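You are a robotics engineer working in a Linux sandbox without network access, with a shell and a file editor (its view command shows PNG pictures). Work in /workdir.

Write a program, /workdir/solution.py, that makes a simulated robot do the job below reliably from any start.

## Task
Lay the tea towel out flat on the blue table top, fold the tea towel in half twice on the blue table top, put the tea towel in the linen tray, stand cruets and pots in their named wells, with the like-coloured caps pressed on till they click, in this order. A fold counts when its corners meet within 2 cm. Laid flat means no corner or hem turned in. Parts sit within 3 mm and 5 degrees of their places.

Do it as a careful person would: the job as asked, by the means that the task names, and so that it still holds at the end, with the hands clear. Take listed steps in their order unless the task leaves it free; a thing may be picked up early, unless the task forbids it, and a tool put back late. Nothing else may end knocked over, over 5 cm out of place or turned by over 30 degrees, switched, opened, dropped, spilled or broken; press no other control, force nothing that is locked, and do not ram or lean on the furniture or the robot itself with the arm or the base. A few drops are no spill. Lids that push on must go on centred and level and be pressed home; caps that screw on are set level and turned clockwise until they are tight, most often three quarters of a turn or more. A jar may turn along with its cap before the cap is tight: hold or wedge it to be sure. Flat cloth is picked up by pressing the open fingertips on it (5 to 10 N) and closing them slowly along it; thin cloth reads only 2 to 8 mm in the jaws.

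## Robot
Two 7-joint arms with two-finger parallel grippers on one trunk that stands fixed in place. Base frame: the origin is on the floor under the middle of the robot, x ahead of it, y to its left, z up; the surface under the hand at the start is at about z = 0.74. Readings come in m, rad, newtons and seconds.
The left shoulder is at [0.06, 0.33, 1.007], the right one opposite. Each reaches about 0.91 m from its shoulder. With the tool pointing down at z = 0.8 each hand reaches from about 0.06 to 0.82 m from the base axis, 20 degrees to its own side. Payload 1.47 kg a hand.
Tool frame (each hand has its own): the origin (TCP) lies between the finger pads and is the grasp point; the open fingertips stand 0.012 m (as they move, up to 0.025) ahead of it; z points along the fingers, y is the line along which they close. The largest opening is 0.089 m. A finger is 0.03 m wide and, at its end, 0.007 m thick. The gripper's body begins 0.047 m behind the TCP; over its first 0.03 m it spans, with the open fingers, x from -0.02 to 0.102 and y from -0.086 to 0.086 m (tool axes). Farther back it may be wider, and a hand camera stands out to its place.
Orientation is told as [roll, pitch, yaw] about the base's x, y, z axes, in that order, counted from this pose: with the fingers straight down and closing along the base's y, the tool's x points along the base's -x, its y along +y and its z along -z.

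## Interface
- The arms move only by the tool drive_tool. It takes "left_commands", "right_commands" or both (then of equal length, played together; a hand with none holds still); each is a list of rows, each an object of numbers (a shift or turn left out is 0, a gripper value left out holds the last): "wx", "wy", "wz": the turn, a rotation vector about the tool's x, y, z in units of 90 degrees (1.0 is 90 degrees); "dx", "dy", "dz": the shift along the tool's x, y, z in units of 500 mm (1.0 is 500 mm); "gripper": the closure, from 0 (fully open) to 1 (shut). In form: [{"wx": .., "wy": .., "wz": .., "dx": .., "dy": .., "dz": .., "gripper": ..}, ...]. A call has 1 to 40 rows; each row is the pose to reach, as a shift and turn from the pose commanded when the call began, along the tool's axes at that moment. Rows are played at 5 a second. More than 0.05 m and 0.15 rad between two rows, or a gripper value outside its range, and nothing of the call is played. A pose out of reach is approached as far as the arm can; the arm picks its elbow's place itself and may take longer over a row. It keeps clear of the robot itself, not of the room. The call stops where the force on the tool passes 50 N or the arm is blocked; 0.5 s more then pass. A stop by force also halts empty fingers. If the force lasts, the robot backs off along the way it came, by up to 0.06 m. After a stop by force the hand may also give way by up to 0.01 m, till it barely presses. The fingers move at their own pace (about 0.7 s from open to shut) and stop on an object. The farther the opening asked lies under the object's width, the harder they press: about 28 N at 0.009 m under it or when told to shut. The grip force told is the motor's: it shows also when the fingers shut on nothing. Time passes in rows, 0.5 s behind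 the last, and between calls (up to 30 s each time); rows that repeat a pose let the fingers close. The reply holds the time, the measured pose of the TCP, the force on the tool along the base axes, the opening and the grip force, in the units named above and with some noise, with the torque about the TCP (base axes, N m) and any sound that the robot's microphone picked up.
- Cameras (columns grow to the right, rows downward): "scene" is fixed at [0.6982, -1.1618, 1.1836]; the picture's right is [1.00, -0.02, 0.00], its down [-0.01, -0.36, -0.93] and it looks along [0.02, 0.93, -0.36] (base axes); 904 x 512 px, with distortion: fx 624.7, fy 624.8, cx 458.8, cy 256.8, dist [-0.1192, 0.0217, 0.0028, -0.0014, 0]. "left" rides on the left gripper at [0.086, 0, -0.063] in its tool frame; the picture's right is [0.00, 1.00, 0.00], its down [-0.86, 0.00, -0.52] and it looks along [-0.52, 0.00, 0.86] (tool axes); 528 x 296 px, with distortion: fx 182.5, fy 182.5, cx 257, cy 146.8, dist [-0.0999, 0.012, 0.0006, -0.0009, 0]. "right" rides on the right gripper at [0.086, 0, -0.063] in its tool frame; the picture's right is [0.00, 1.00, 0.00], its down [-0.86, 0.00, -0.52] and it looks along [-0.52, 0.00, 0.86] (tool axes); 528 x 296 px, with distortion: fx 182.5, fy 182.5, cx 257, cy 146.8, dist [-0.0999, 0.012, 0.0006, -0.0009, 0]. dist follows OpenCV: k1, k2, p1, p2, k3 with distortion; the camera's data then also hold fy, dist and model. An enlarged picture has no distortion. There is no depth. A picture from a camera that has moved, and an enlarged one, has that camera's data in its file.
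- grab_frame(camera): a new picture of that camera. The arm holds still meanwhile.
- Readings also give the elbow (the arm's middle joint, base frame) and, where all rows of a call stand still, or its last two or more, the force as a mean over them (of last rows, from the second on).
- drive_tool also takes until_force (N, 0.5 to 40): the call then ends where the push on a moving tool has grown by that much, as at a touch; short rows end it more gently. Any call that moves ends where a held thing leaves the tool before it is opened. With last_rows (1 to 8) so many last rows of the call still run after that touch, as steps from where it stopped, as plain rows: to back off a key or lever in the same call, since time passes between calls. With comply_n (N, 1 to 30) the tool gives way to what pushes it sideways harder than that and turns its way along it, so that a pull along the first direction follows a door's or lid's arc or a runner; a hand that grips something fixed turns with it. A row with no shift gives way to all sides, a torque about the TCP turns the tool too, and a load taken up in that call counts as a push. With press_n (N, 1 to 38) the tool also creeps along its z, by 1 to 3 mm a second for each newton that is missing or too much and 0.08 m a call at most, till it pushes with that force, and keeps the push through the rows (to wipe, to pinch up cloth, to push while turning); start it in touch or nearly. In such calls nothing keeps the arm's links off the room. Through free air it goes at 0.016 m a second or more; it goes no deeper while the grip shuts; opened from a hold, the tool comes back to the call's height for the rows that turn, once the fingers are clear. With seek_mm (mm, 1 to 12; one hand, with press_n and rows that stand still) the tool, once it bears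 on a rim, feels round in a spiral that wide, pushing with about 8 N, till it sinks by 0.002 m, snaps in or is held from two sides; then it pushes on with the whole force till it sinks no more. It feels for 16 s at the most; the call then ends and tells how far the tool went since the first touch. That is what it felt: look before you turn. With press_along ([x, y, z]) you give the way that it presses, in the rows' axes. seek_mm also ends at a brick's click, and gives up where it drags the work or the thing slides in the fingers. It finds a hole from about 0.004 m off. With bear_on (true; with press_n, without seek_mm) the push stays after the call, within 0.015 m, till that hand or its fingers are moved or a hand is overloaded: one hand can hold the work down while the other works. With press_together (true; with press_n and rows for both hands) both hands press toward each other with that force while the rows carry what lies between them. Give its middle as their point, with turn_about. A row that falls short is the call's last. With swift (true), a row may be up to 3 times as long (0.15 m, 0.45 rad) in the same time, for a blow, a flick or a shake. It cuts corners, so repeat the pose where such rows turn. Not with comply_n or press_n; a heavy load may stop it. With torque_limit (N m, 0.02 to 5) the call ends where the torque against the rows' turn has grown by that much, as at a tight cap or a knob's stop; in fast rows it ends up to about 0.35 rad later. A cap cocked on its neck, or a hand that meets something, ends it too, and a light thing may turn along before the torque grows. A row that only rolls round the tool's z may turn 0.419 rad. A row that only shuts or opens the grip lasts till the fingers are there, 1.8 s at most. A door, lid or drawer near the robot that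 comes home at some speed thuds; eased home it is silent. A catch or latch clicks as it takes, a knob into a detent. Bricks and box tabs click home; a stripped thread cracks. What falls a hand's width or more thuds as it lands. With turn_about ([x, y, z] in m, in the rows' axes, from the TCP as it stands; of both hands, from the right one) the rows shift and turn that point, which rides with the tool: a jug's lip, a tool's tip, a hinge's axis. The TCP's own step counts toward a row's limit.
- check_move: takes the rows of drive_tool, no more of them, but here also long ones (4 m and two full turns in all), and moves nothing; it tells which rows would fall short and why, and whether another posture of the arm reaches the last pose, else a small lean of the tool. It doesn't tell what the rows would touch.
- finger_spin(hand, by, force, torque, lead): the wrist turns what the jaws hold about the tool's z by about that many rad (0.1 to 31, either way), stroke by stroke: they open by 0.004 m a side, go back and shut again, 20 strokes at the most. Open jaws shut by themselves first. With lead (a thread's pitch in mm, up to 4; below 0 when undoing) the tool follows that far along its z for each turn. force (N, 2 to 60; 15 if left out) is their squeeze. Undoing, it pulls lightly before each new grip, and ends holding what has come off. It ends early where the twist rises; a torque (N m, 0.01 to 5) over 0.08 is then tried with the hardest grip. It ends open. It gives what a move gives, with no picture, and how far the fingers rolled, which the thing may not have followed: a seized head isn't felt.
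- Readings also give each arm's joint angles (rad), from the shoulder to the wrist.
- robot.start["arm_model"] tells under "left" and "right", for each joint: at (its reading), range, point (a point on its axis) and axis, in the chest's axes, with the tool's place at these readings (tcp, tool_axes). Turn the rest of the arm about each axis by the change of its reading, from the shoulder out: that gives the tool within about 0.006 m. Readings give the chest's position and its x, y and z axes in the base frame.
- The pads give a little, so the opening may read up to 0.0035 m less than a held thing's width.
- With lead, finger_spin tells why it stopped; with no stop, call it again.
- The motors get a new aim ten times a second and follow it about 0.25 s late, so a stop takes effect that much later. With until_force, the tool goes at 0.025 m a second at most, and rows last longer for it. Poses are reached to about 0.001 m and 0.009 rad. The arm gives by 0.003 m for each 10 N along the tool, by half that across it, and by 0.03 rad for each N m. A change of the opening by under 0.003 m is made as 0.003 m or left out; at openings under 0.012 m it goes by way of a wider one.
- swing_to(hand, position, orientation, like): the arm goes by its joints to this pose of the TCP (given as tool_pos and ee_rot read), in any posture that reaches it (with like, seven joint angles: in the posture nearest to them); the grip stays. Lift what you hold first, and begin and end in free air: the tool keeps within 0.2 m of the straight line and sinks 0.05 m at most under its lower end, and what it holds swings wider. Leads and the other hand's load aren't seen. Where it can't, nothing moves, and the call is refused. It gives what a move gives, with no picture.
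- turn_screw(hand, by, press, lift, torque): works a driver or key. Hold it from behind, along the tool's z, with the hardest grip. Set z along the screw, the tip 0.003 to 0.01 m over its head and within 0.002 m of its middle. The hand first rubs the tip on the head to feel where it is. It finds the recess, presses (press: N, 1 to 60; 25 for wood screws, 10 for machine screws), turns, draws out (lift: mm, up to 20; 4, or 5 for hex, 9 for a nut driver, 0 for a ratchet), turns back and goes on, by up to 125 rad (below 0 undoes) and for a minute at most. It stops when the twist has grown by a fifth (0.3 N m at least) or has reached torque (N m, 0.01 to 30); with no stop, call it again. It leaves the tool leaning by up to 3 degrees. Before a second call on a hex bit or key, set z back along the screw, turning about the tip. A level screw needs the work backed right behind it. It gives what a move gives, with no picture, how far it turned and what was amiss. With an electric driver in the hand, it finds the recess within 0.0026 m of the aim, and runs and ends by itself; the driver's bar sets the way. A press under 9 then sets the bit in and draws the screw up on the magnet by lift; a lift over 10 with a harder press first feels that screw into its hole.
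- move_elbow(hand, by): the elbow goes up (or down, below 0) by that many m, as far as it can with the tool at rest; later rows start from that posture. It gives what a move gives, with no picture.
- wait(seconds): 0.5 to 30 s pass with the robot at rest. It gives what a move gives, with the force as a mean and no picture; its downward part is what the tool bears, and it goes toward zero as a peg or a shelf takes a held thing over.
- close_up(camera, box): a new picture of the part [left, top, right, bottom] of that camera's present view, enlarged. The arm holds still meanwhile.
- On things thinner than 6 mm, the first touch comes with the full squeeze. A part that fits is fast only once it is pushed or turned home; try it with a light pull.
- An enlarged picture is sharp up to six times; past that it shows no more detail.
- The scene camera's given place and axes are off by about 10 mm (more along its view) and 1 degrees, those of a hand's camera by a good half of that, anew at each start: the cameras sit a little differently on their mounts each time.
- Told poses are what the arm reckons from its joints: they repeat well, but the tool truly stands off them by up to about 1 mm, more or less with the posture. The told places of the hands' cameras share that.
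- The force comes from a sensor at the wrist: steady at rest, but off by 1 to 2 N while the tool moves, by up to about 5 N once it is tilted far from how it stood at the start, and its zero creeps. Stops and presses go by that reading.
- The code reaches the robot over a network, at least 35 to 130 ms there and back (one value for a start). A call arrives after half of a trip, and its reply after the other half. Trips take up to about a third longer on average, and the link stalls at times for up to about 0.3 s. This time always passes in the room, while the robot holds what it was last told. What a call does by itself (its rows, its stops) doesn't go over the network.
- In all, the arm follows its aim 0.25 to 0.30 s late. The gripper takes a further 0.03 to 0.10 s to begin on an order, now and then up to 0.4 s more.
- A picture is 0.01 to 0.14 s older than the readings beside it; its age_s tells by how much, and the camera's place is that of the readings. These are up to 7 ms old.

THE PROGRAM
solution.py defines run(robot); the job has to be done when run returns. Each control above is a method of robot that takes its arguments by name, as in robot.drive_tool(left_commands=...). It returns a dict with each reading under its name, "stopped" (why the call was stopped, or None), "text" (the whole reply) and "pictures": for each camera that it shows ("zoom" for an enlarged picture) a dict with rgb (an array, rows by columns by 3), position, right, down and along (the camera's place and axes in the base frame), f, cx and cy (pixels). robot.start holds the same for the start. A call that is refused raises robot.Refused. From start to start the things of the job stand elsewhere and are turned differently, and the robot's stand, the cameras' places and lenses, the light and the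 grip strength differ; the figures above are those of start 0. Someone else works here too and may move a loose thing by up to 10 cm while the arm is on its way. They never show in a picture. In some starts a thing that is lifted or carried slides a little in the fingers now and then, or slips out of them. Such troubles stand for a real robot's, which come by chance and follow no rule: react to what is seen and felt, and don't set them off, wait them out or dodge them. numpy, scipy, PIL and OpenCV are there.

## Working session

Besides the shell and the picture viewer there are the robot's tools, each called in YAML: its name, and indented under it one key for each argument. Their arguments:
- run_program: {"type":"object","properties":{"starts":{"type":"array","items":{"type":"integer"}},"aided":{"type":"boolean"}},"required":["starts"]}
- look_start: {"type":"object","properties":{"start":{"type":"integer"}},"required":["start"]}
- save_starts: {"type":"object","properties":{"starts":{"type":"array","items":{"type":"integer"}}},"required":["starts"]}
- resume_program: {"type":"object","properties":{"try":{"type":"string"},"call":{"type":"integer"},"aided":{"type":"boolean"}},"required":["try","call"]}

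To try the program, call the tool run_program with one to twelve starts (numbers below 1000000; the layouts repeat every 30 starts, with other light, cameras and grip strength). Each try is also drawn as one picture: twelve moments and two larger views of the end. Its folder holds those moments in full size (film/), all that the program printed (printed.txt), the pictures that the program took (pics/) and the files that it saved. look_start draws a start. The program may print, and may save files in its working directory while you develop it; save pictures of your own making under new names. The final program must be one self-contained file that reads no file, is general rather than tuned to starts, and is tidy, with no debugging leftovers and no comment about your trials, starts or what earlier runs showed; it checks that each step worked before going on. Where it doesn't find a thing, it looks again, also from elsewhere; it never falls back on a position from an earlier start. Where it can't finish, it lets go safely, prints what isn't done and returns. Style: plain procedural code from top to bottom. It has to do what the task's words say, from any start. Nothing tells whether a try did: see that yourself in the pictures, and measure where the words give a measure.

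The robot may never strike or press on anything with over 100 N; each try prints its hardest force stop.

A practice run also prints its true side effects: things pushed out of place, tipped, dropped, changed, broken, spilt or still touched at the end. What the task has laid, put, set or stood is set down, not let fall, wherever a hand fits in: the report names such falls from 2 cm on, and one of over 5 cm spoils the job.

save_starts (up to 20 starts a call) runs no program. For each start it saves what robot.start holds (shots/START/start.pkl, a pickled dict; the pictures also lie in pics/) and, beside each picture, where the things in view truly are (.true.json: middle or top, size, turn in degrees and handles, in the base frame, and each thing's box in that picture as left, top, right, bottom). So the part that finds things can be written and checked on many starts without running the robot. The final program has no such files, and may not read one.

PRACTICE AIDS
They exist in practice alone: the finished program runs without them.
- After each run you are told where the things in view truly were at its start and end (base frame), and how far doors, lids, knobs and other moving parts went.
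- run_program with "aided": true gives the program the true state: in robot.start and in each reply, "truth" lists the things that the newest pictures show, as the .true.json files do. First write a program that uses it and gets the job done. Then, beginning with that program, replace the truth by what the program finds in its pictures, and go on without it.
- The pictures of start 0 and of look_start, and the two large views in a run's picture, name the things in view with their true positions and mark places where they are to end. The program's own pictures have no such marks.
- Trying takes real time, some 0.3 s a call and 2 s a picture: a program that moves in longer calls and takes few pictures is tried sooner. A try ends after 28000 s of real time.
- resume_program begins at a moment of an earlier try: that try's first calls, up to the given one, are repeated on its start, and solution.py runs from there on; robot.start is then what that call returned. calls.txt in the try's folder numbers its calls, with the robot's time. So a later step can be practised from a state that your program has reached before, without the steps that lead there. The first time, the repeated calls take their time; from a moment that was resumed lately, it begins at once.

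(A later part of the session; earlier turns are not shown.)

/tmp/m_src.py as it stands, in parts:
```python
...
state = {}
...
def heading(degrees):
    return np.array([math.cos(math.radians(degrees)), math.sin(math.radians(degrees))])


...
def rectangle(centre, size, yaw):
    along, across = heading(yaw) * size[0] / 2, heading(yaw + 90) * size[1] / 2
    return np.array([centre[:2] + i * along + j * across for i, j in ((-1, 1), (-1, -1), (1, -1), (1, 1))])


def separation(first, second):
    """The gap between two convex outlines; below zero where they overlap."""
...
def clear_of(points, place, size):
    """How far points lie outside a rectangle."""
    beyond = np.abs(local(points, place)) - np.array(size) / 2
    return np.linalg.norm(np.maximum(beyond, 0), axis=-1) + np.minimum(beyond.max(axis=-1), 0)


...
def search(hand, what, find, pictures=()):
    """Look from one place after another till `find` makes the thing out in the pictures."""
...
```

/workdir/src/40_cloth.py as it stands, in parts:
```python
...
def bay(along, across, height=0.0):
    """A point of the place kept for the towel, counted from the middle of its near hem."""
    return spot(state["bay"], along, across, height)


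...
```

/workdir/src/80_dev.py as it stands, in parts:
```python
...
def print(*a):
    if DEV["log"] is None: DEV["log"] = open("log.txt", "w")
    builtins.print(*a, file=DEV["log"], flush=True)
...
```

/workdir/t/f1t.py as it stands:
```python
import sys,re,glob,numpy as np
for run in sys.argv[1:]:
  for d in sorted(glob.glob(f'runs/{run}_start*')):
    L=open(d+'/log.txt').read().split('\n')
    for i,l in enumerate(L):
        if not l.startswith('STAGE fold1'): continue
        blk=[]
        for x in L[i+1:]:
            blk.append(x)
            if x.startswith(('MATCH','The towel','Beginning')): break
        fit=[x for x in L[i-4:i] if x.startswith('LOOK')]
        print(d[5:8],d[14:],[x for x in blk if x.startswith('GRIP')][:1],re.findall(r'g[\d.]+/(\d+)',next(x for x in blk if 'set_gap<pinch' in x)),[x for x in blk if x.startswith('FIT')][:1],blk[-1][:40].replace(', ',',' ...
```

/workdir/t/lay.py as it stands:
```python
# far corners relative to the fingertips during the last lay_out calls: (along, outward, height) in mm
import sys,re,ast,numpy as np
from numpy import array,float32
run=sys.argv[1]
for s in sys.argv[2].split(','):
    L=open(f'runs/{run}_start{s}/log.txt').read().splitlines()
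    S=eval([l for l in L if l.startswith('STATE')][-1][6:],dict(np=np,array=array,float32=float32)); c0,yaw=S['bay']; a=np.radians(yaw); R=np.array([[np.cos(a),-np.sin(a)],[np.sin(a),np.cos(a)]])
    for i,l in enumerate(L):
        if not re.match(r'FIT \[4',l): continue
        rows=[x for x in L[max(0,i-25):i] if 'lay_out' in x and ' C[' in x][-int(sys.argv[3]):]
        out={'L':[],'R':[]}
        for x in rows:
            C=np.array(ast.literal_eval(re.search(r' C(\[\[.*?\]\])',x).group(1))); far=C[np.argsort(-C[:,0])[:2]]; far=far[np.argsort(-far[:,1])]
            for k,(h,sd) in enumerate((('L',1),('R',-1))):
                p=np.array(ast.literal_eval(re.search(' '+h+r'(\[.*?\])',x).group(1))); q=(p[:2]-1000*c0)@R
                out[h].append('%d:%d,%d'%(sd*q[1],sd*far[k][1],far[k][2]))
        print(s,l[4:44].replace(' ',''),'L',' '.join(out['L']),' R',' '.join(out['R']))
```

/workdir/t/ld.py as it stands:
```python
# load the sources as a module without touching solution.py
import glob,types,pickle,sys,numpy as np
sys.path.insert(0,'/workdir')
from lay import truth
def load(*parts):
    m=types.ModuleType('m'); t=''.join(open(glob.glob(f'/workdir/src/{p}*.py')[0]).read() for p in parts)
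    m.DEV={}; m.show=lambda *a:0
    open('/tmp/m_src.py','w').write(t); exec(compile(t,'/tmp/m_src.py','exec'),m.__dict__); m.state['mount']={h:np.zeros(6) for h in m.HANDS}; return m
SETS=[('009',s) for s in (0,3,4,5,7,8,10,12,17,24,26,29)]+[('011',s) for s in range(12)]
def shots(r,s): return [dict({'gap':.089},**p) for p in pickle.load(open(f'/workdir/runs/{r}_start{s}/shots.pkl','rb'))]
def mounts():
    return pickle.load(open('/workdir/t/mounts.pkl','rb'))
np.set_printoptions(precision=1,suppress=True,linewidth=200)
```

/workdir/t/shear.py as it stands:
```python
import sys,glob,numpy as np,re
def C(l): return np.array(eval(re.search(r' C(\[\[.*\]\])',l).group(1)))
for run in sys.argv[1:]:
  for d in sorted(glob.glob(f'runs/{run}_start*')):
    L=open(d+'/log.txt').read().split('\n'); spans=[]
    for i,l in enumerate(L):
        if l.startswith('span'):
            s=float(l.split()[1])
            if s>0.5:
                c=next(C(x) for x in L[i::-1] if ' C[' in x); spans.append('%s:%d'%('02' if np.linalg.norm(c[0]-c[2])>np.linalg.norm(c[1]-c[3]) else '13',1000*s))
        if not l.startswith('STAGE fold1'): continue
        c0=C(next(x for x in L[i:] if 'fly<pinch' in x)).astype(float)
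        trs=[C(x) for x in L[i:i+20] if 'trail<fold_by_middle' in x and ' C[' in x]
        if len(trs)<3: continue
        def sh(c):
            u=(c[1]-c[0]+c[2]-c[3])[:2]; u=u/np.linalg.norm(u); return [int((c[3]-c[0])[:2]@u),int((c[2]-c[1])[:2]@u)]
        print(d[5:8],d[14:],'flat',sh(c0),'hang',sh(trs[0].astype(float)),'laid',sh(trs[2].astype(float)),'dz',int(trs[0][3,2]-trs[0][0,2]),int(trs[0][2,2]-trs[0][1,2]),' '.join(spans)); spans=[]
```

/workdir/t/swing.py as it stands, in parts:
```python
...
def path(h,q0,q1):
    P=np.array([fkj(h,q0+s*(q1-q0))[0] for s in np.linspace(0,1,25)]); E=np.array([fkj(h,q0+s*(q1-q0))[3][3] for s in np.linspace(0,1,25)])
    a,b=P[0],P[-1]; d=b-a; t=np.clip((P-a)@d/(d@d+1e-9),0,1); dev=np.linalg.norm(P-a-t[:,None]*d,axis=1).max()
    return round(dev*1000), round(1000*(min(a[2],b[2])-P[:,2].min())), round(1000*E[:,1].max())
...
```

run_program:
  starts: [90,91,92,93,94,96,97,98,99,106,118,119]
  aided: true

```text
start 90: the program ran to its end; ended at 247 s after 143 calls; force stops 1, the hardest at 50 N; side effects: none; picture: runs/071_start90/film.png
truly, at the start (base frame, m): tea towel middle [0.587, -0.026, 0.761], its own corners [[0.717, -0.022, 0.742], [0.633, 0.023, 0.741], [0.48, -0.128, 0.743], [0.536, -0.037, 0.765]], 20% lying open; blue table top top [0.73, -0.05, 0.74], turned 90.0 degrees; linen tray top [0.635, 0.284, 0.745], turned -169.0 degrees; wooden cruet stand middle [0.7, -0.28, 0.752], turned -64.0 degrees; oil cruet middle [0.448, -0.491, 0.791], turned -36.0 degrees; vinegar cruet middle [0.532, -0.456, 0.791], turned 26.0 degrees; salt pot middle [0.448, -0.415, 0.77], turned 53.0 degrees; pepper pot middle [0.502, -0.56, 0.77], turned 71.0 degrees; green cruet cap middle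 [0.485, -0.32, 0.75], turned 74.0 degrees; purple cruet cap middle [0.532, -0.201, 0.75], turned -57.0 degrees
truly, at the end (base frame, m): tea towel middle [0.631, -0.021, 0.752], its own corners [[0.633, 0.135, 0.741], [0.716, 0.164, 0.749], [0.705, -0.123, 0.741], [0.73, -0.141, 0.749]], 30% lying open; blue table top top [0.73, -0.05, 0.74], turned 90.0 degrees; wooden cruet stand middle [0.7, -0.28, 0.752], turned -64.0 degrees; oil cruet middle [0.448, -0.491, 0.791], turned -36.0 degrees; vinegar cruet middle [0.532, -0.456, 0.791], turned 26.0 degrees; salt pot middle [0.448, -0.415, 0.77], turned 53.0 degrees; pepper pot middle [0.502, -0.56, 0.77], turned 71.0 degrees; green cruet cap middle [0.485, -0.32, 0.75], turned 74.0 degrees; purple cruet cap middle [0.532, -0.251, 0.75], turned -57.0 degrees; linen tray middle [0.635, 0.282, 0.765], turned -168.0 degrees; red thumb nut middle [0.52, -0.69, 0.748], turned 90.0 degrees

start 91: the program ran to its end; ended at 255 s after 128 calls; force stops 0; side effects: none; picture: runs/071_start91/film.png
truly, at the start (base frame, m): tea towel middle [0.617, 0.092, 0.762], its own corners [[0.741, 0.092, 0.742], [0.657, 0.135, 0.741], [0.49, 0.009, 0.776], [0.575, 0.096, 0.78]], 18% lying open; blue table top top [0.73, 0.05, 0.74], turned 90.0 degrees; linen tray top [0.691, 0.447, 0.745], turned 178.0 degrees; wooden cruet stand middle [0.772, -0.218, 0.752], turned 111.0 degrees; oil cruet middle [0.485, -0.371, 0.791], turned -9.0 degrees; vinegar cruet middle [0.595, -0.367, 0.791], turned -153.0 degrees; salt pot middle [0.779, -0.397, 0.77], turned 6.0 degrees; pepper pot middle [0.43, -0.164, 0.77], turned 32.0 degrees; green cruet cap middle [0.505, -0.169, 0.75], turned -157.0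 degrees; purple cruet cap middle [0.569, -0.433, 0.75], turned -77.0 degrees
truly, at the end (base frame, m): tea towel middle [0.536, 0.086, 0.742], its own corners [[0.423, -0.074, 0.743], [0.42, 0.241, 0.744], [0.422, 0.244, 0.741], [0.426, -0.072, 0.741]], 51% lying open; blue table top top [0.73, 0.05, 0.74], turned 90.0 degrees; wooden cruet stand middle [0.772, -0.218, 0.752], turned 111.0 degrees; oil cruet middle [0.485, -0.371, 0.791], turned -9.0 degrees; vinegar cruet middle [0.595, -0.367, 0.791], turned -153.0 degrees; salt pot middle [0.779, -0.397, 0.77], turned 6.0 degrees; pepper pot middle [0.43, -0.164, 0.77], turned 32.0 degrees; green cruet cap middle [0.505, -0.169, 0.75], turned -157.0 degrees; purple cruet cap middle [0.569, -0.433, 0.75], turned -77.0 degrees; red thumb nut middle [0.52, -0.59, 0.748], turned 90.0 degrees; silver trough middle [0.5, -0.653, 0.748], turned -90.0 degrees; silver trough middle [0.5, -0.719, 0.748], turned -90.0 degrees; red thumb nut middle [0.61, -0.59, 0.748], turned 90.0 degrees

start 92: the program ran to its end; ended at 273 s after 142 calls; force stops 0; side effects: none; picture: runs/071_start92/film.png
truly, at the start (base frame, m): tea towel middle [0.581, -0.034, 0.762], its own corners [[0.698, -0.042, 0.741], [0.631, 0.011, 0.741], [0.455, -0.114, 0.741], [0.541, -0.016, 0.796]], 19% lying open; blue table top top [0.68, 0.0, 0.74], turned 90.0 degrees; linen tray top [0.63, 0.384, 0.745], turned 176.0 degrees; wooden cruet stand middle [0.738, -0.421, 0.752], turned 144.0 degrees; oil cruet middle [0.618, -0.153, 0.791], turned -157.0 degrees; vinegar cruet middle [0.442, -0.494, 0.791], turned 171.0 degrees; salt pot middle [0.415, -0.425, 0.77], turned 157.0 degrees; pepper pot middle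 [0.45, -0.314, 0.77], turned -113.0 degrees; green cruet cap middle [0.458, -0.241, 0.75], turned -139.0 degrees; purple cruet cap middle [0.523, -0.406, 0.75], turned 154.0 degrees; red thumb nut middle [0.47, -0.64, 0.748], turned 90.0 degrees; red thumb nut middle [0.56, -0.64, 0.748], turned 90.0 degrees; linen tray middle [0.63, 0.384, 0.765], turned 176.0 degrees; silver trough middle [0.45, -0.703, 0.748], turned -90.0 degrees
truly, at the end (base frame, m): tea towel middle [0.482, -0.002, 0.742], its own corners [[0.367, -0.155, 0.746], [0.372, 0.159, 0.749], [0.372, 0.158, 0.741], [0.368, -0.16, 0.742]], 51% lying open; blue table top top [0.68, 0.0, 0.74], turned 90.0 degrees; wooden cruet stand middle [0.738, -0.421, 0.752], turned 144.0 degrees; oil cruet middle [0.614, -0.32, 0.791], turned -173.0 degrees; vinegar cruet middle [0.442, -0.494, 0.791], turned 171.0 degrees; salt pot middle [0.415, -0.425, 0.77], turned 157.0 degrees; pepper pot middle [0.45, -0.314, 0.77], turned -113.0 degrees; green cruet cap middle [0.458, -0.241, 0.75], turned -139.0 degrees; purple cruet cap middle [0.523, -0.406, 0.75], turned 154.0 degrees; red thumb nut middle [0.47, -0.64, 0.748], turned 90.0 degrees; silver trough middle [0.45, -0.703, 0.748], turned -90.0 degrees; linen tray middle [0.63, 0.384, 0.765], turned 176.0 degrees; red thumb nut middle [0.56, -0.64, 0.748], turned 90.0 degrees

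start 93: the program ran to its end; ended at 378 s after 204 calls; force stops 0; side effects: none; picture: runs/071_start93/film.png
truly, at the start (base frame, m): tea towel middle [0.542, 0.002, 0.76], its own corners [[0.653, 0.053, 0.742], [0.556, 0.077, 0.741], [0.479, -0.133, 0.744], [0.497, 0.016, 0.758]], 19% lying open; blue table top top [0.73, 0.0, 0.74], turned 90.0 degrees; linen tray top [0.672, 0.352, 0.745], turned -157.0 degrees; wooden cruet stand middle [0.814, -0.314, 0.752], turned -67.0 degrees; oil cruet middle [0.555, -0.322, 0.791], turned -89.0 degrees; vinegar cruet middle [0.535, -0.169, 0.791], turned -104.0 degrees; salt pot middle [0.416, -0.474, 0.77], turned 164.0 degrees; pepper pot middle [0.611, -0.409, 0.77], turned 161.0 degrees; green cruet cap middle [0.682, -0.153, 0.75], turned 85.0 degrees; purple cruet cap middle [0.518, -0.236, 0.75], turned 163.0 degrees; silver trough middle [0.5, -0.703, 0.748], turned -90.0 degrees; red thumb nut middle [0.52, -0.64, 0.748], turned 90.0 degrees; silver trough middle [0.5, -0.769, 0.748], turned -90.0 degrees; silver trough middle [0.5, -0.835, 0.748], turned -90.0 degrees; red thumb nut middle [0.61, -0.64, 0.748], turned 90.0 degrees; linen tray middle [0.672, 0.352, 0.765], turned -157.0 degrees
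truly, at the end (base frame, m): tea towel middle [0.53, -0.022, 0.742], its own corners [[0.419, -0.179, 0.742], [0.419, 0.138, 0.741], [0.417, 0.137, 0.742], [0.418, -0.178, 0.745]], 49% lying open; blue table top top [0.73, 0.0, 0.74], turned 90.0 degrees; linen tray top [0.672, 0.352, 0.745], turned -157.0 degrees; wooden cruet stand middle [0.814, -0.314, 0.752], turned -67.0 degrees; oil cruet middle [0.53, -0.347, 0.791], turned -89.0 degrees; vinegar cruet middle [0.429, -0.347, 0.791], turned -120.0 degrees; salt pot middle [0.416, -0.474, 0.77], turned 164.0 degrees; pepper pot middle [0.611, -0.409, 0.77], turned 161.0 degrees; green cruet cap middle [0.639, -0.247, 0.75], turned 86.0 degrees; purple cruet cap middle [0.518, -0.236, 0.75], turned 163.0 degrees; red thumb nut middle [0.52, -0.64, 0.748], turned 90.0 degrees; silver trough middle [0.5, -0.703, 0.748], turned -90.0 degrees; linen tray middle [0.672, 0.352, 0.765], turned -157.0 degrees

start 94: the program ran to its end; ended at 288 s after 147 calls; force stops 0; side effects: none; picture: runs/071_start94/film.png
truly, at the start (base frame, m): tea towel middle [0.581, -0.077, 0.76], its own corners [[0.7, -0.074, 0.743], [0.62, -0.029, 0.741], [0.474, -0.183, 0.749], [0.532, -0.075, 0.779]], 20% lying open; blue table top top [0.68, -0.05, 0.74], turned 90.0 degrees; linen tray top [0.518, 0.336, 0.745], turned 176.0 degrees; wooden cruet stand middle [0.682, -0.293, 0.752], turned 78.0 degrees; oil cruet middle [0.489, -0.485, 0.791], turned 133.0 degrees; vinegar cruet middle [0.389, -0.595, 0.791], turned 31.0 degrees; salt pot middle [0.625, -0.457, 0.77], turned 13.0 degrees; pepper pot middle [0.471, -0.286, 0.77], turned -93.0 degrees; green cruet cap middle [0.414, -0.479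, 0.75], turned -149.0 degrees; purple cruet cap middle [0.531, -0.345, 0.75], turned 52.0 degrees; red thumb nut middle [0.47, -0.69, 0.748], turned 90.0 degrees; red thumb nut middle [0.56, -0.69, 0.748], turned 90.0 degrees; linen tray middle [0.518, 0.336, 0.765], turned 176.0 degrees; silver trough middle [0.45, -0.753, 0.748], turned -90.0 degrees
truly, at the end (base frame, m): tea towel middle [0.483, -0.002, 0.742], its own corners [[0.368, -0.157, 0.743], [0.373, 0.159, 0.749], [0.374, 0.159, 0.743], [0.37, -0.157, 0.741]], 51% lying open; blue table top top [0.68, -0.05, 0.74], turned 90.0 degrees; linen tray top [0.518, 0.336, 0.745], turned 176.0 degrees; wooden cruet stand middle [0.682, -0.293, 0.752], turned 78.0 degrees; oil cruet middle [0.489, -0.485, 0.791], turned 133.0 degrees; vinegar cruet middle [0.389, -0.595, 0.791], turned 31.0 degrees; salt pot middle [0.625, -0.457, 0.77], turned 13.0 degrees; pepper pot middle [0.471, -0.286, 0.77], turned -93.0 degrees; green cruet cap middle [0.414, -0.479, 0.75], turned -149.0 degrees; purple cruet cap middle [0.531, -0.345, 0.75], turned 52.0 degrees; linen tray middle [0.518, 0.336, 0.765], turned 176.0 degrees; red thumb nut middle [0.47, -0.69, 0.748], turned 90.0 degrees; silver trough middle [0.45, -0.753, 0.748], turned -90.0 degrees

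start 96: the program ran to its end; ended at 319 s after 156 calls; force stops 0; side effects: none; picture: runs/071_start96/film.png
truly, at the start (base frame, m): tea towel middle [0.475, 0.108, 0.761], its own corners [[0.591, 0.144, 0.741], [0.503, 0.161, 0.741], [0.373, -0.015, 0.747], [0.403, 0.034, 0.749]], 19% lying open; blue table top top [0.63, 0.1, 0.74], turned 90.0 degrees; linen tray top [0.504, 0.431, 0.745], turned 171.0 degrees; wooden cruet stand middle [0.742, -0.231, 0.752], turned 2.0 degrees; oil cruet middle [0.434, -0.136, 0.791], turned 47.0 degrees; vinegar cruet middle [0.588, -0.104, 0.791], turned -161.0 degrees; salt pot middle [0.386, -0.317, 0.77], turned 1.0 degrees; pepper pot middle [0.402, -0.404, 0.77], turned -29.0 degrees; green cruet cap middle [0.338, -0.265, 0.75], turned -163.0 degrees; purple cruet cap middle [0.586, -0.298, 0.75], turned 115.0 degrees; linen tray middle [0.504, 0.431, 0.765], turned 171.0 degrees; red thumb nut middle [0.51, -0.54, 0.748], turned 90.0 degrees; red thumb nut middle [0.42, -0.54, 0.748], turned 90.0 degrees; silver trough middle [0.58, -0.603, 0.748], turned -90.0 degrees
truly, at the end (base frame, m): tea towel middle [0.432, 0.055, 0.742], its own corners [[0.322, -0.105, 0.746], [0.318, 0.21, 0.748], [0.319, 0.216, 0.744], [0.321, -0.1, 0.741]], 51% lying open; blue table top top [0.63, 0.1, 0.74], turned 90.0 degrees; wooden cruet stand middle [0.742, -0.231, 0.752], turned 2.0 degrees; oil cruet middle [0.473, -0.268, 0.791], turned 32.0 degrees; vinegar cruet middle [0.513, -0.369, 0.791], turned 169.0 degrees; salt pot middle [0.386, -0.317, 0.77], turned 1.0 degrees; pepper pot middle [0.402, -0.404, 0.77], turned -29.0 degrees; green cruet cap middle [0.338, -0.265, 0.75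], turned -163.0 degrees; purple cruet cap middle [0.586, -0.298, 0.75], turned 115.0 degrees; red thumb nut middle [0.42, -0.54, 0.748], turned 90.0 degrees; silver trough middle [0.4, -0.603, 0.748], turned -90.0 degrees; red thumb nut middle [0.51, -0.54, 0.748], turned 90.0 degrees; linen tray middle [0.504, 0.431, 0.765], turned 171.0 degrees; silver trough middle [0.4, -0.669, 0.748], turned -90.0 degrees; silver trough middle [0.4, -0.735, 0.748], turned -90.0 degrees; silver trough middle [0.58, -0.603, 0.748], turned -90.0 degrees

start 97: the program ran to its end; ended at 298 s after 173 calls; force stops 0; side effects: none; picture: runs/071_start97/film.png
truly, at the start (base frame, m): tea towel middle [0.634, 0.037, 0.758], its own corners [[0.765, 0.062, 0.741], [0.675, 0.086, 0.741], [0.514, -0.063, 0.777], [0.531, -0.071, 0.758]], 22% lying open; blue table top top [0.78, 0.05, 0.74], turned 90.0 degrees; linen tray top [0.695, 0.412, 0.745], turned -174.0 degrees; wooden cruet stand middle [0.734, -0.323, 0.752], turned -91.0 degrees; oil cruet middle [0.601, -0.362, 0.791], turned 176.0 degrees; vinegar cruet middle [0.496, -0.307, 0.791], turned 77.0 degrees; salt pot middle [0.538, -0.413, 0.77], turned -29.0 degrees; pepper pot middle [0.613, -0.167, 0.77], turned -3.0 degrees; green cruet cap middle [0.635, -0.446, 0.75], turned 177.0 degrees; purple cruet cap middle [0.73, -0.172, 0.75], turned 51.0 degrees; linen tray middle [0.695, 0.412, 0.765], turned -174.0 degrees
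truly, at the end (base frame, m): tea towel middle [0.579, 0.01, 0.756], its own corners [[0.598, 0.01, 0.741], [0.486, 0.081, 0.744], [0.677, 0.017, 0.741], [0.718, -0.016, 0.745]], 22% lying open; blue table top top [0.78, 0.05, 0.74], turned 90.0 degrees; wooden cruet stand middle [0.734, -0.323, 0.752], turned -91.0 degrees; oil cruet middle [0.601, -0.362, 0.791], turned 176.0 degrees; vinegar cruet middle [0.496, -0.307, 0.791], turned 77.0 degrees; salt pot middle [0.538, -0.413, 0.77], turned -29.0 degrees; pepper pot middle [0.569, -0.248, 0.77], turned -90.0 degrees; green cruet cap middle [0.635, -0.446, 0.75], turned 177.0 degrees; purple cruet cap middle [0.5, -0.225, 0.75], turned -9.0 degrees; red thumb nut middle [0.57, -0.59, 0.748], turned 90.0 degrees; silver trough middle [0.55, -0.653, 0.748], turned -90.0 degrees

start 98: the program ran to its end; ended at 338 s after 186 calls; force stops 0; side effects: none; picture: runs/071_start98/film.png
truly, at the start (base frame, m): tea towel middle [0.497, 0.132, 0.762], its own corners [[0.614, 0.165, 0.743], [0.523, 0.195, 0.741], [0.409, 0.01, 0.746], [0.452, 0.121, 0.768]], 20% lying open; blue table top top [0.63, 0.1, 0.74], turned 90.0 degrees; linen tray top [0.471, 0.424, 0.745], turned -178.0 degrees; wooden cruet stand middle [0.759, -0.173, 0.752], turned 89.0 degrees; oil cruet middle [0.636, -0.116, 0.791], turned -167.0 degrees; vinegar cruet middle [0.4, -0.195, 0.791], turned 37.0 degrees; salt pot middle [0.449, -0.091, 0.77], turned 109.0 degrees; pepper pot middle [0.315, -0.258, 0.77], turned -142.0 degrees; green cruet cap middle [0.677, -0.311, 0.75], turned -151.0 degrees; purple cruet cap middle [0.369, -0.371, 0.75], turned -51.0 degrees; red thumb nut middle [0.42,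 -0.54, 0.748], turned 90.0 degrees; red thumb nut middle [0.51, -0.54, 0.748], turned 90.0 degrees; linen tray middle [0.471, 0.424, 0.765], turned -178.0 degrees; silver trough middle [0.4, -0.603, 0.748], turned -90.0 degrees
truly, at the end (base frame, m): tea towel middle [0.435, 0.1, 0.742], its own corners [[0.324, -0.056, 0.741], [0.323, 0.26, 0.741], [0.321, 0.258, 0.744], [0.323, -0.059, 0.744]], 51% lying open; blue table top top [0.63, 0.1, 0.74], turned 90.0 degrees; linen tray top [0.471, 0.424, 0.745], turned -178.0 degrees; wooden cruet stand middle [0.759, -0.173, 0.752], turned 89.0 degrees; oil cruet middle [0.603, -0.229, 0.791], turned -167.0 degrees; vinegar cruet middle [0.413, -0.229, 0.791], turned 37.0 degrees; salt pot middle [0.474, -0.149, 0.77], turned 109.0 degrees; pepper pot middle [0.315, -0.258, 0.77], turned -142.0 degrees; green cruet cap middle [0.677, -0.311, 0.75], turned -151.0 degrees; purple cruet cap middle [0.369, -0.371, 0.75], turned -51.0 degrees; red thumb nut middle [0.42, -0.54, 0.748], turned 90.0 degrees; silver trough middle [0.4, -0.603, 0.748], turned -90.0 degrees; linen tray middle [0.471, 0.424, 0.765], turned -178.0 degrees; red thumb nut middle [0.51, -0.54, 0.748], turned 90.0 degrees; silver trough middle [0.4, -0.669, 0.748], turned -90.0 degrees; silver trough middle [0.4, -0.735, 0.748], turned -90.0 degrees

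start 99: the program ran to its end; ended at 315 s after 170 calls; force stops 0; side effects: none; picture: runs/071_start99/film.png
truly, at the start (base frame, m): tea towel middle [0.593, -0.04, 0.763], its own corners [[0.707, 0.007, 0.741], [0.616, 0.023, 0.741], [0.513, -0.166, 0.743], [0.54, -0.062, 0.757]], 20% lying open; blue table top top [0.73, -0.05, 0.74], turned 90.0 degrees; linen tray top [0.66, 0.258, 0.745], turned 167.0 degrees; wooden cruet stand middle [0.79, -0.399, 0.752], turned 163.0 degrees; oil cruet middle [0.474, -0.32, 0.791], turned 70.0 degrees; vinegar cruet middle [0.445, -0.527, 0.791], turned 10.0 degrees; salt pot middle [0.607, -0.497, 0.77], turned 98.0 degrees; pepper pot middle [0.567, -0.28, 0.77], turned -12.0 degrees; green cruet cap middle [0.694, -0.263, 0.75], turned -117.0 degrees; purple cruet cap middle [0.66, -0.47, 0.75], turned -3.0 degrees; silver trough middle [0.5, -0.753, 0.748], turned -90.0 degrees; red thumb nut middle [0.52, -0.69, 0.748], turned 90.0 degrees; silver trough middle [0.5, -0.819, 0.748], turned -90.0 degrees; silver trough middle [0.5, -0.885, 0.748], turned -90.0 degrees; linen tray middle [0.66, 0.258, 0.765], turned 167.0 degrees; red thumb nut middle [0.61, -0.69, 0.748], turned 90.0 degrees
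truly, at the end (base frame, m): tea towel middle [0.534, -0.102, 0.742], its own corners [[0.425, -0.264, 0.741], [0.419, 0.054, 0.741], [0.415, 0.049, 0.742], [0.423, -0.264, 0.746]], 51% lying open; blue table top top [0.73, -0.05, 0.74], turned 90.0 degrees; linen tray top [0.66, 0.258, 0.745], turned 167.0 degrees; wooden cruet stand middle [0.79, -0.399, 0.752], turned 163.0 degrees; oil cruet middle [0.473, -0.425, 0.791], turned 55.0 degrees; vinegar cruet middle [0.445, -0.527, 0.791], turned 10.0 degrees; salt pot middle [0.607, -0.497, 0.77], turned 98.0 degrees; pepper pot middle [0.563, -0.345, 0.77], turned -12.0 degrees; green cruet cap middle [0.651, -0.325, 0.75], turned -117.0 degrees; purple cruet cap middle [0.66, -0.47, 0.75], turned -3.0 degrees; red thumb nut middle [0.52, -0.69, 0.748], turned 90.0 degrees; linen tray middle [0.66, 0.258, 0.765], turned 167.0 degrees

start 106: the program ran to its end; ended at 363 s after 185 calls; force stops 0; side effects: none; picture: runs/071_start106/film.png
truly, at the start (base frame, m): tea towel middle [0.57, 0.013, 0.76], its own corners [[0.689, 0.004, 0.741], [0.622, 0.057, 0.741], [0.445, -0.065, 0.744], [0.46, -0.066, 0.742]], 21% lying open; blue table top top [0.68, 0.0, 0.74], turned 90.0 degrees; linen tray top [0.656, 0.33, 0.745], turned -159.0 degrees; wooden cruet stand middle [0.816, -0.368, 0.752], turned -149.0 degrees; oil cruet middle [0.592, -0.351, 0.791], turned 107.0 degrees; vinegar cruet middle [0.418, -0.508, 0.791], turned -172.0 degrees; salt pot middle [0.486, -0.464, 0.77], turned 125.0 degrees; pepper pot middle [0.499, -0.293, 0.77], turned -108.0 degrees; green cruet cap middle [0.602, -0.123, 0.75], turned -125.0 degrees; purple cruet cap middle [0.478, -0.161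, 0.75], turned -100.0 degrees; red thumb nut middle [0.47, -0.64, 0.748], turned 90.0 degrees; red thumb nut middle [0.56, -0.64, 0.748], turned 90.0 degrees; silver trough middle [0.45, -0.703, 0.748], turned -90.0 degrees; linen tray middle [0.656, 0.33, 0.765], turned -159.0 degrees; silver trough middle [0.63, -0.703, 0.748], turned -90.0 degrees; silver trough middle [0.45, -0.769, 0.748], turned -90.0 degrees
truly, at the end (base frame, m): tea towel middle [0.479, -0.062, 0.742], its own corners [[0.367, 0.1, 0.741], [0.371, -0.214, 0.749], [0.371, -0.224, 0.748], [0.366, 0.088, 0.75]], 51% lying open; blue table top top [0.68, 0.0, 0.74], turned 90.0 degrees; wooden cruet stand middle [0.816, -0.368, 0.752], turned -149.0 degrees; oil cruet middle [0.593, -0.38, 0.791], turned 107.0 degrees; vinegar cruet middle [0.418, -0.508, 0.791], turned -172.0 degrees; salt pot middle [0.486, -0.464, 0.77], turned 125.0 degrees; pepper pot middle [0.502, -0.31, 0.77], turned -107.0 degrees; green cruet cap middle [0.602, -0.28, 0.75], turned -95.0 degrees; purple cruet cap middle [0.402, -0.28, 0.75], turned -99.0 degrees; red thumb nut middle [0.47, -0.64, 0.748], turned 90.0 degrees; silver trough middle [0.45, -0.703, 0.748], turned -90.0 degrees; red thumb nut middle [0.56, -0.64, 0.748], turned 90.0 degrees; linen tray middle [0.656, 0.33, 0.765], turned -159.0 degrees

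start 118: the program ran to its end; ended at 327 s after 171 calls; force stops 0; side effects: none; picture: runs/071_start118/film.png
truly, at the start (base frame, m): tea towel middle [0.453, -0.033, 0.761], its own corners [[0.578, -0.064, 0.741], [0.508, -0.005, 0.741], [0.299, -0.095, 0.753], [0.427, 0.027, 0.758]], 21% lying open; blue table top top [0.63, 0.0, 0.74], turned 90.0 degrees; linen tray top [0.53, 0.306, 0.745], turned 178.0 degrees; wooden cruet stand middle [0.71, -0.312, 0.752], turned -157.0 degrees; oil cruet middle [0.453, -0.492, 0.791], turned -61.0 degrees; vinegar cruet middle [0.409, -0.227, 0.791], turned -92.0 degrees; salt pot middle [0.506, -0.299, 0.77], turned 107.0 degrees; pepper pot middle [0.444, -0.414, 0.77], turned -141.0 degrees; green cruet cap middle [0.359, -0.333, 0.75], turned 171.0 degrees; purple cruet cap middle [0.577, -0.125, 0.75], turned -175.0 degrees; linen tray middle [0.53, 0.306, 0.765], turned 178.0 degrees; red thumb nut middle [0.42, -0.64, 0.748], turned 90.0 degrees
truly, at the end (base frame, m): tea towel middle [0.435, -0.021, 0.742], its own corners [[0.324, -0.181, 0.742], [0.321, 0.136, 0.742], [0.32, 0.134, 0.743], [0.333, -0.178, 0.762]], 50% lying open; blue table top top [0.63, 0.0, 0.74], turned 90.0 degrees; linen tray top [0.53, 0.306, 0.745], turned 178.0 degrees; wooden cruet stand middle [0.71, -0.312, 0.752], turned -157.0 degrees; oil cruet middle [0.453, -0.492, 0.791], turned -61.0 degrees; vinegar cruet middle [0.543, -0.397, 0.791], turned -122.0 degrees; salt pot middle [0.506, -0.299, 0.77], turned 107.0 degrees; pepper pot middle [0.444, -0.414, 0.77], turned -141.0 degrees; green cruet cap middle [0.359, -0.333, 0.75], turned 171.0 degrees; purple cruet cap middle [0.414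, -0.247, 0.75], turned -176.0 degrees; linen tray middle [0.53, 0.306, 0.765], turned 178.0 degrees; red thumb nut middle [0.42, -0.64, 0.748], turned 90.0 degrees; red thumb nut middle [0.51, -0.64, 0.748], turned 90.0 degrees; silver trough middle [0.4, -0.703, 0.748], turned -90.0 degrees

start 119: the program ran to its end; ended at 361 s after 210 calls; force stops 0; side effects: none; picture: runs/071_start119/film.png
truly, at the start (base frame, m): tea towel middle [0.499, -0.068, 0.76], its own corners [[0.609, -0.026, 0.741], [0.517, -0.001, 0.741], [0.415, -0.192, 0.765], [0.416, -0.184, 0.749]], 21% lying open; blue table top top [0.68, -0.05, 0.74], turned 90.0 degrees; linen tray top [0.56, 0.203, 0.745], turned -152.0 degrees; wooden cruet stand middle [0.764, -0.285, 0.752], turned 178.0 degrees; oil cruet middle [0.47, -0.18, 0.791], turned 179.0 degrees; vinegar cruet middle [0.453, -0.252, 0.791], turned -74.0 degrees; salt pot middle [0.436, -0.475, 0.77], turned 144.0 degrees; pepper pot middle [0.421, -0.571, 0.77], turned -100.0 degrees; green cruet cap middle [0.604, -0.397, 0.75], turned 166.0 degrees; purple cruet cap middle [0.62, -0.282, 0.75], turned 101.0 degrees; linen tray middle [0.56, 0.203, 0.765], turned -152.0 degrees; red thumb nut middle [0.47, -0.69, 0.748], turned 90.0 degrees; silver trough middle [0.45, -0.753, 0.748], turned -90.0 degrees; silver trough middle [0.45, -0.819, 0.748], turned -90.0 degrees; silver trough middle [0.45, -0.885, 0.748], turned -90.0 degrees; red thumb nut middle [0.56, -0.69, 0.748], turned 90.0 degrees
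truly, at the end (base frame, m): tea towel middle [0.638, -0.098, 0.742], its own corners [[0.468, -0.314, 0.741], [0.364, -0.02, 0.741], [0.812, 0.12, 0.75], [0.91, -0.169, 0.741]], 95% lying open; blue table top top [0.68, -0.05, 0.74], turned 90.0 degrees; linen tray top [0.569, 0.201, 0.745], turned -150.0 degrees; wooden cruet stand middle [0.764, -0.285, 0.752], turned 178.0 degrees; oil cruet middle [0.694, -0.441, 0.791], turned 149.0 degrees; vinegar cruet middle [0.536, -0.471, 0.791], turned -118.0 degrees; salt pot middle [0.436, -0.475, 0.77], turned 144.0 degrees; pepper pot middle [0.421, -0.571, 0.77], turned -100.0 degrees; green cruet cap middle [0.604, -0.397, 0.75], turned 166.0 degrees; purple cruet cap middle [0.514, -0.351, 0.75], turned 101.0 degrees; linen tray middle [0.569, 0.201, 0.765], turned -150.0 degrees; red thumb nut middle [0.47, -0.69, 0.748], turned 90.0 degrees; silver trough middle [0.45, -0.753, 0.748], turned -90.0 degrees; red thumb nut middle [0.56, -0.69, 0.748], turned 90.0 degrees
```

```bash
cd /workdir && python3 t/f1t.py 071; python3 t/shear.py 071; for r in runs/071_start*; do echo "== $r $(grep -E '^(FIT|STRIPE|LOOK)' $r/log.txt | head -3 | tr '\n' ' ')"; grep -E "^(The towel is not|Stopped|SPLIT)|!!" $r/log.txt | cut -c1-150; done
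```

```text
071 106 ['GRIP [0.0028, 0.0024]'] ['4', '13'] ['FIT [237. 319.] [240. 242. 315. 326.] [6. 3. 5. 0.] [-5.  5.]'] MATCH [[1,12],[0,10]] max 324
071 118 ['GRIP [0.0023, 0.0023]'] ['23', '16'] ['FIT [236. 314.] [239. 237. 315. 318.] [4. 6. 3. 1.] [-6.  3.]'] MATCH [[-9,-3],[1,2]] max 317
071 91 ['GRIP [0.0023, 0.002]'] ['13', '28'] ['FIT [235. 311.] [239. 237. 310. 315.] [5. 8. 5. 4.] [-6.  1.]'] MATCH [[-3,-2],[-2,-3]] max 318
071 92 ['GRIP [0.0023, 0.0023]'] ['28', '24'] ['FIT [239. 315.] [240. 240. 315. 321.] [2. 5. 1. 6.] [-5.  3.]'] MATCH [[-1,5],[0,1]] max 319
071 93 ['GRIP [0.0023, 0.0023]'] ['28', '21'] ['FIT [237. 314.] [240. 237. 315. 318.] [4. 7. 4. 1.] [-6.  3.]'] MATCH [[1,-1],[2,1]] max 317
071 94 ['GRIP [0.0029, 0.0026]'] ['11', '13'] ['FIT [237. 316.] [242. 239. 314. 319.] [2. 7. 3. 2.] [-5.  3.]'] MATCH [[-2,0],[-1,0]] max 316
071 96 ['GRIP [0.0028, 0.0024]'] ['9', '12'] ['FIT [235. 316.] [239. 237. 315. 321.] [3. 7. 5. 2.] [-6.  3.]'] MATCH [[1,-5],[-1,-6]] max 321
071 98 ['GRIP [0.0024, 0.0027]'] ['28', '4'] ['FIT [236. 314.] [240. 237. 312. 317.] [5. 6. 6. 2.] [-6.  4.]'] MATCH [[1,3],[2,2]] max 319
071 99 ['GRIP [0.0025, 0.0025]'] ['27', '28'] ['FIT [236. 312.] [238. 238. 315. 317.] [8. 4. 4. 1.] [-6.  2.]'] MATCH [[2,0],[4,5]] max 318
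071 106 flat [24, 39] hang [8, 13] laid [11, 9] dz 2 -4 13:563 02:523
071 118 flat [10, 7] hang [1, -1] laid [2, -1] dz 10 -2 02:521 13:562
071 91 flat [2, -3] hang [6, 4] laid [1, 2] dz 0 1 02:517 13:525
071 92 flat [-6, -6] hang [-2, 2] laid [-4, 0] dz 0 0 02:525 13:520
071 93 flat [0, 0] hang [0, 5] laid [1, 0] dz 0 1 02:560 13:555
071 94 flat [1, -1] hang [4, 1] laid [0, 0] dz 1 0 02:522 13:524
071 96 flat [4, 3] hang [7, 9] laid [5, 6] dz -3 0 02:520 13:517
071 98 flat [-6, -4] hang [-4, 1] laid [-2, -1] dz -1 -1 02:518 13:554
071 99 flat [-3, -4] hang [5, -1] laid [0, -4] dz 0 -2 02:532 13:526
== runs/071_start106 LOOK [[480, 149], [453, -143], [2, -158], [8, 150]] 0.98 FIT [474. 313.] [479. 477. 318. 312.] [ 6.  5. 17.  5.] [-12.   3.] STRIPE [-5.4 -4.6] 
The towel is not done: the corners of the first fold do not meet.
Stopped: late.
== runs/071_start118 LOOK [[473, -166], [478, 148], [3, 154], [10, -157]] 0.99 FIT [474. 312.] [475. 475. 316. 314.] [7. 9. 7. 4.] [-11.   2.] STRIPE [-6.8 -8.3] 
== runs/071_start119 LOOK [[18, -176], [-1, 136], [468, 147], [482, -158]] 0.95 FIT [466. 304.] [471. 471. 313. 312.] [ 8. 15.  6.  8.] [-32.   3.] 
The towel is not done: the towel does not lie flat.
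Stopped: late.
== runs/071_start90 
The towel is not done: stopped in row 5 (left hand): the force on the tool passed its limit at 50 N (the readings are from after the stop); the comman
Stopped: late.
== runs/071_start91 LOOK [[11, -174], [0, 141], [470, 159], [487, -150]] 1.0 FIT [467. 309.] [470. 473. 312. 312.] [ 9. 12.  9.  9.] [-10.   0.] STRIPE [10.1 10.3] 
== runs/071_start92 LOOK [[4, -160], [2, 152], [473, 152], [479, -160]] 0.99 FIT [475. 311.] [476. 476. 315. 311.] [ 2. 12.  4.  6.] [-8.  2.] STRIPE [9.3 8.3] 
== runs/071_start93 LOOK [[472, -168], [485, 144], [10, 158], [5, -154]] 0.99 FIT [471. 310.] [475. 470. 315. 314.] [ 8. 10.  9.  7.] [-9.  2.] STRIPE [-7.4 -6.5] 
== runs/071_start94 LOOK [[5, -163], [1, 151], [473, 156], [478, -155]] 0.99 FIT [473. 313.] [476. 476. 318. 314.] [ 4. 11.  7.  5.] [-7.  1.] STRIPE [9.2 8.6] 
== runs/071_start96 LOOK [[3, -163], [0, 150], [474, 157], [475, -155]] 0.99 FIT [472. 311.] [476. 474. 317. 311.] [ 8. 10.  8.  2.] [-7.  2.] STRIPE [7.4 8.3] 
== runs/071_start97 
The towel is not done: the left hand has lost the towel.
Stopped: late.
== runs/071_start98 LOOK [[478, -166], [481, 147], [10, 143], [12, -172]] 0.98 FIT [472. 310.] [471. 468. 312. 312.] [ 8.  7. 13.  5.] [-10.  -0.] STRIPE [-5.2 -3.6] 
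== runs/071_start99 LOOK [[474, -161], [487, 152], [12, 164], [3, -148]] 1.0 FIT [470. 311.] [474. 471. 316. 310.] [11.  6. 10.  7.] [-8.  0.] STRIPE [-6.5 -5.8] 
```

```bash
cd /workdir && grep -B12 -m1 "passed its limit" runs/071_start90/log.txt | cut -c1-300; echo; grep -B14 -m1 "has lost" runs/071_start97/log.txt | cut -c1-260; echo; grep "^STATE" runs/071_start119/log.txt | grep -o "'bay.*'stand'"; awk '/STAGE flatten/{f=1} f' runs/071_start119/log.txt | grep -E "F\[ ?-?([3-9]|[0-9][0-9])|,-?([3-9]|[0-9][0-9])[],]" | grep -E "F\[[^]]*([3-9]|[0-9][0-9])" | cut -c1-200 | head -20
```

```text
121 look<find_lowest_corner t201/454 L[457,83,1181] F[0,0,0] g50.0/0 C[[162,-25,382],[109,16,299],[142,-77,526],[102,-68,756]] o0.12
123 look<find_lowest_corner t203/460 L[468,109,1076] F[0,0,0] g50.0/0 C[[161,-27,382],[111,15,300],[139,-77,525],[102,-68,756]] o0.12
125 look<find_lowest_corner t205/466 L[569,120,1076] F[0,0,0] g50.0/0 C[[162,-28,382],[113,15,300],[139,-77,525],[102,-68,756]] o0.12
127 look<find_lowest_corner t207/472 L[664,80,1077] F[0,0,0] g50.0/0 C[[162,-28,382],[111,15,300],[140,-77,526],[102,-68,756]] o0.12
LOW [ 0.015 -0.003  0.001] true [ 0.007  0.073 -0.481]
129 take_lowest_corner<take_opposite_corners t210/481 L[541,-20,1056] F[0,0,1] g88.7/0 C[[161,-29,382],[112,14,299],[140,-78,526],[102,-68,756]] o0.12
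130 squeeze<take_lowest_corner t216/495 L[541,-20,1056] F[0,0,1] g3.2/0 C[[157,-30,381],[118,33,295],[140,-81,526],[102,-68,756]] o0.12
131 set_gap<take_lowest_corner t217/498 L[541,-20,1056] F[0,0,1] g2.0/28 C[[157,-29,381],[120,34,295],[140,-81,526],[102,-68,756]] o0.12
132 take_lowest_corner<take_opposite_corners t220/507 L[551,200,1215] F[0,-1,0] g2.0/28 R[581,-259,1216] F[0,0,0] g2.3/28 C[[157,132,209],[148,252,497],[149,-112,223],[145,-249,434]] o0.23
133 pull_taut<take_lowest_corner t223/515 L[548,240,1214] F[0,-2,0] g2.0/28 R[583,-298,1216] F[0,1,0] g2.3/27 STOP stopped in row 2 (right hand): the force on the tool changed by as much as was asked; the  C[[168,112,238],[148,288,498],[146,-105,266],[138,-285,438]] o0.21
span 0.5380997501250253 [0.002, 0.0023]
134 trail<take_short_side t228/530 L[480,222,875] F[0,-1,0] g1.6/28 R[516,-290,875] F[0,0,0] g2.3/28 C[[238,110,1],[80,274,160],[234,-91,7],[94,-269,93]] o0.39
135 take_short_side<spread_towel t229/535 L[525,133,814] F[0,1,2] g1.6/27 STOP stopped in row 5 (left hand): the force on the tool passed its limit at 50 N (the readings C[[231,100,1],[119,182,99],[240,-108,6],[93,-271,93]] o0.40

span 0.5291564831783121 [0.0023, 0.0023]
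154 trail<take_short_side t252/564 L[536,253,875] F[0,0,0] g2.3/28 R[534,-252,875] F[0,0,0] g2.3/28 C[[236,97,7],[94,264,93],[231,-117,16],[92,-271,95]] o0.43
155 take_short_side<spread_towel t254/569 L[576,160,805] F[0,0,0] g2.3/28 C[[232,89,7],[132,173,23],[239,-137,16],[93,-272,95]] o0.42
156 set_gap<let_go t255/572 L[575,159,805] F[0,0,0] g50.0/0 C[[232,89,7],[119,170,5],[239,-137,16],[93,-272,95]] o0.42
157 rise<let_go t257/576 L[575,160,965] F[0,0,0] g50.0/0 C[[232,89,7],[118,170,5],[239,-137,16],[92,-272,95]] o0.42
158 fly<see_towel t260/583 L[644,-47,993] F[0,0,0] g50.0/0 C[[232,89,7],[118,170,5],[239,-137,16],[93,-272,95]] o0.42
CORNER [ 0.694 -0.141] -9 96 5.0 1.6 1.1
160 fly<pinch t262/590 L[659,-134,819] F[0,0,0] g39.9/0 C[[232,89,7],[118,170,5],[239,-137,16],[93,-271,95]] o0.42
161 pinch<pinch_corners t264/593 L[660,-135,770] F[0,1,4] g39.9/1 C[[232,89,7],[118,170,5],[240,-123,15],[93,-271,95]] o0.42
162 pinch<pinch_corners t272/614 L[659,-136,771] F[-1,0,5] g1.7/0 C[[232,88,7],[118,170,5],[223,-137,15],[93,-272,95]] o0.41
TORQUE [([-0.04, -0.04, 0.0], array([ 0.4, -0.9, -0.6]))]
163 squeeze<pinch t278/629 L[659,-136,771] F[0,0,3] g2.1/0 C[[232,88,7],[118,170,5],[223,-137,15],[93,-271,95]] o0.41
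164 set_gap<pinch t279/631 L[659,-136,771] F[0,0,3] g2.1/0 C[[232,88,7],[118,170,5],[223,-137,15],[93,-271,95]] o0.41
165 trail<lay_out t283/646 L[549,110,1282] F[0,0,0] g0.0/23 R[548,-110,1284] F[0,0,0] g2.3/28 C[[117,-44,110],[-27,-132,13],[174,-76,276],[129,-109,512]] o0.16
The towel is not done: the left hand has lost the towel.

'bay': (array([ 0.403, -0.15 ]), 16), 'table': (array([ 0.334, -0.601]), array([1.024, 0.489])), 'tray': (array([0.563, 0.204]), np.float64(27.333333333333332)), 'stand'
97 pinch<pinch_corners t145/216 R[410,-165,768] F[0,0,5] g5.1/11 C[[232,62,1],[151,112,1],[-3,-53,4],[3,-37,29]] o0.21
144 pinch<pinch_corners t232/474 R[577,-198,767] F[0,0,4] g3.3/4 C[[317,73,30],[274,137,1],[368,-89,36],[132,-100,1]] o0.37
183 take_short_side<spread_towel t302/681 L[476,37,814] F[-6,7,20] g2.4/27 C[[190,114,9],[106,187,44],[258,-145,1],[92,-266,89]] o0.41
190 pinch<pinch_corners t320/717 L[650,-217,770] F[0,0,5] g2.4/20 C[[190,113,9],[112,198,5],[243,-157,7],[92,-266,89]] o0.42
191 squeeze<pinch t321/719 L[650,-216,770] F[1,0,3] g2.4/20 C[[190,113,9],[112,197,5],[243,-157,7],[92,-266,89]] o0.42
192 set_gap<pinch t322/721 L[650,-216,770] F[1,0,3] g2.4/20 C[[190,113,9],[112,197,5],[243,-157,7],[92,-266,89]] o0.42
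200 unpinch<lay_out t346/783 L[792,110,768] F[0,-1,4] g44.1/1 R[865,-166,769] F[-1,1,2] g44.1/0 C[[17,-177,1],[-1,136,1],[464,148,15],[483,-162,1]] o0.95
```

```bash
cd /workdir && ls runs/071_start119/o*.png | tail -3; python3 - <<'EOF'
import cv2,glob,numpy as np
a=cv2.imread(sorted(glob.glob('/workdir/runs/071_start119/o*.png'))[-1])
b=cv2.imread(sorted(glob.glob('/workdir/runs/071_start106/o*.png'))[-2])
c=cv2.imread(sorted(glob.glob('/workdir/runs/071_start118/o*.png'))[-2])
h=min(x.shape[0] for x in (a,b,c))
cv2.imwrite('/workdir/v.png',np.hstack([x[:h] for x in (a,b,c)]))
EOF
python3 - <<'EOF'
import sys,glob,re,numpy as np
sys.path.insert(0,'/workdir/t')
from ld import load
m=load('10','20','30','35','40','45','50'); m.print=lambda *a:0
seen={}
for d in sorted(glob.glob('/workdir/runs/06[3-8]*')+glob.glob('/workdir/runs/07*')):
    try: L=open(d+'/log.txt').read()
    except: continue
    st=re.search(r"^STATE (.*)",L,re.M)
    if not st: continue
    m.state.update(eval(st.group(1),{'array':lambda x,dtype=None:np.array(x),'np':np,'float32':np.float32}))
    s=m.state; pl=s['bay']; o=m.rectangle(pl[0]+m.TOWEL_LENGTH/2*m.heading(pl[1]),(m.TOWEL_LENGTH,m.TOWEL_WIDTH),pl[1])
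    seen[int(d.split('start')[1])%30]=(np.round(pl[0],2),pl[1],[round(1000*m.separation(o,m.rectangle(s[k][0],z,s[k][1]))) for k,z in (('tray',m.TRAY_SIZE),('stand',m.STAND_SIZE))],[round(1000*m.clear_of(m.bay(a,c)[None],s['tray'],m.TRAY_SIZE)[0]) for a,c in ((.12,.16),(.35,.15))])
for k in sorted(seen): print(k,*seen[k])
EOF
```

```text
runs/071_start119/o141.png
runs/071_start119/o187.png
runs/071_start119/o206.png
0 [ 0.4 -0. ] 4 [13, 12] [14, 52]
1 [0.4 0.1] 0 [69, 64] [87, 83]
2 [0.4 0. ] 0 [94, 166] [117, 108]
3 [ 0.4 -0. ] 0 [43, 46] [64, 118]
4 [0.4 0. ] 0 [50, 54] [60, 70]
5 [ 0.3 -0.1] 0 [55, 59] [64, 134]
6 [0.3 0.1] 0 [69, 59] [101, 79]
7 [0.5 0. ] 0 [118, 87] [118, 154]
8 [0.3 0.1] 0 [40, 48] [42, 64]
9 [ 0.4 -0.1] 0 [44, 50] [102, 58]
10 [ 0.4 -0.1] 0 [45, 48] [51, 129]
11 [ 0.4 -0. ] 0 [85, 155] [117, 100]
12 [ 0.4 -0.2] 0 [63, 68] [80, 140]
13 [0.4 0. ] 0 [98, 81] [99, 106]
14 [0.4 0. ] 0 [161, 87] [161, 180]
15 [ 0.4 -0.1] 0 [88, 86] [88, 189]
16 [ 0.4 -0.1] 0 [62, 56] [98, 121]
17 [ 0.4 -0.1] 0 [53, 59] [53, 73]
18 [ 0.3 -0.1] 0 [82, 97] [86, 109]
19 [ 0.3 -0.1] 0 [22, 32] [94, 40]
20 [ 0.3 -0. ] 0 [50, 59] [112, 59]
21 [0.3 0.1] 0 [127, 81] [127, 136]
22 [0.4 0.1] 0 [60, 59] [135, 85]
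23 [ 0.4 -0. ] 0 [31, 40] [116, 61]
24 [ 0.4 -0.1] 0 [39, 38] [99, 57]
25 [0.3 0. ] 4 [41, 43] [40, 59]
26 [ 0.3 -0.1] 0 [50, 50] [108, 58]
27 [ 0.4 -0.1] 0 [57, 62] [70, 68]
28 [ 0.3 -0. ] 0 [43, 41] [52, 53]
29 [ 0.4 -0.1] 16 [-11, -15] [-4, 43]
```

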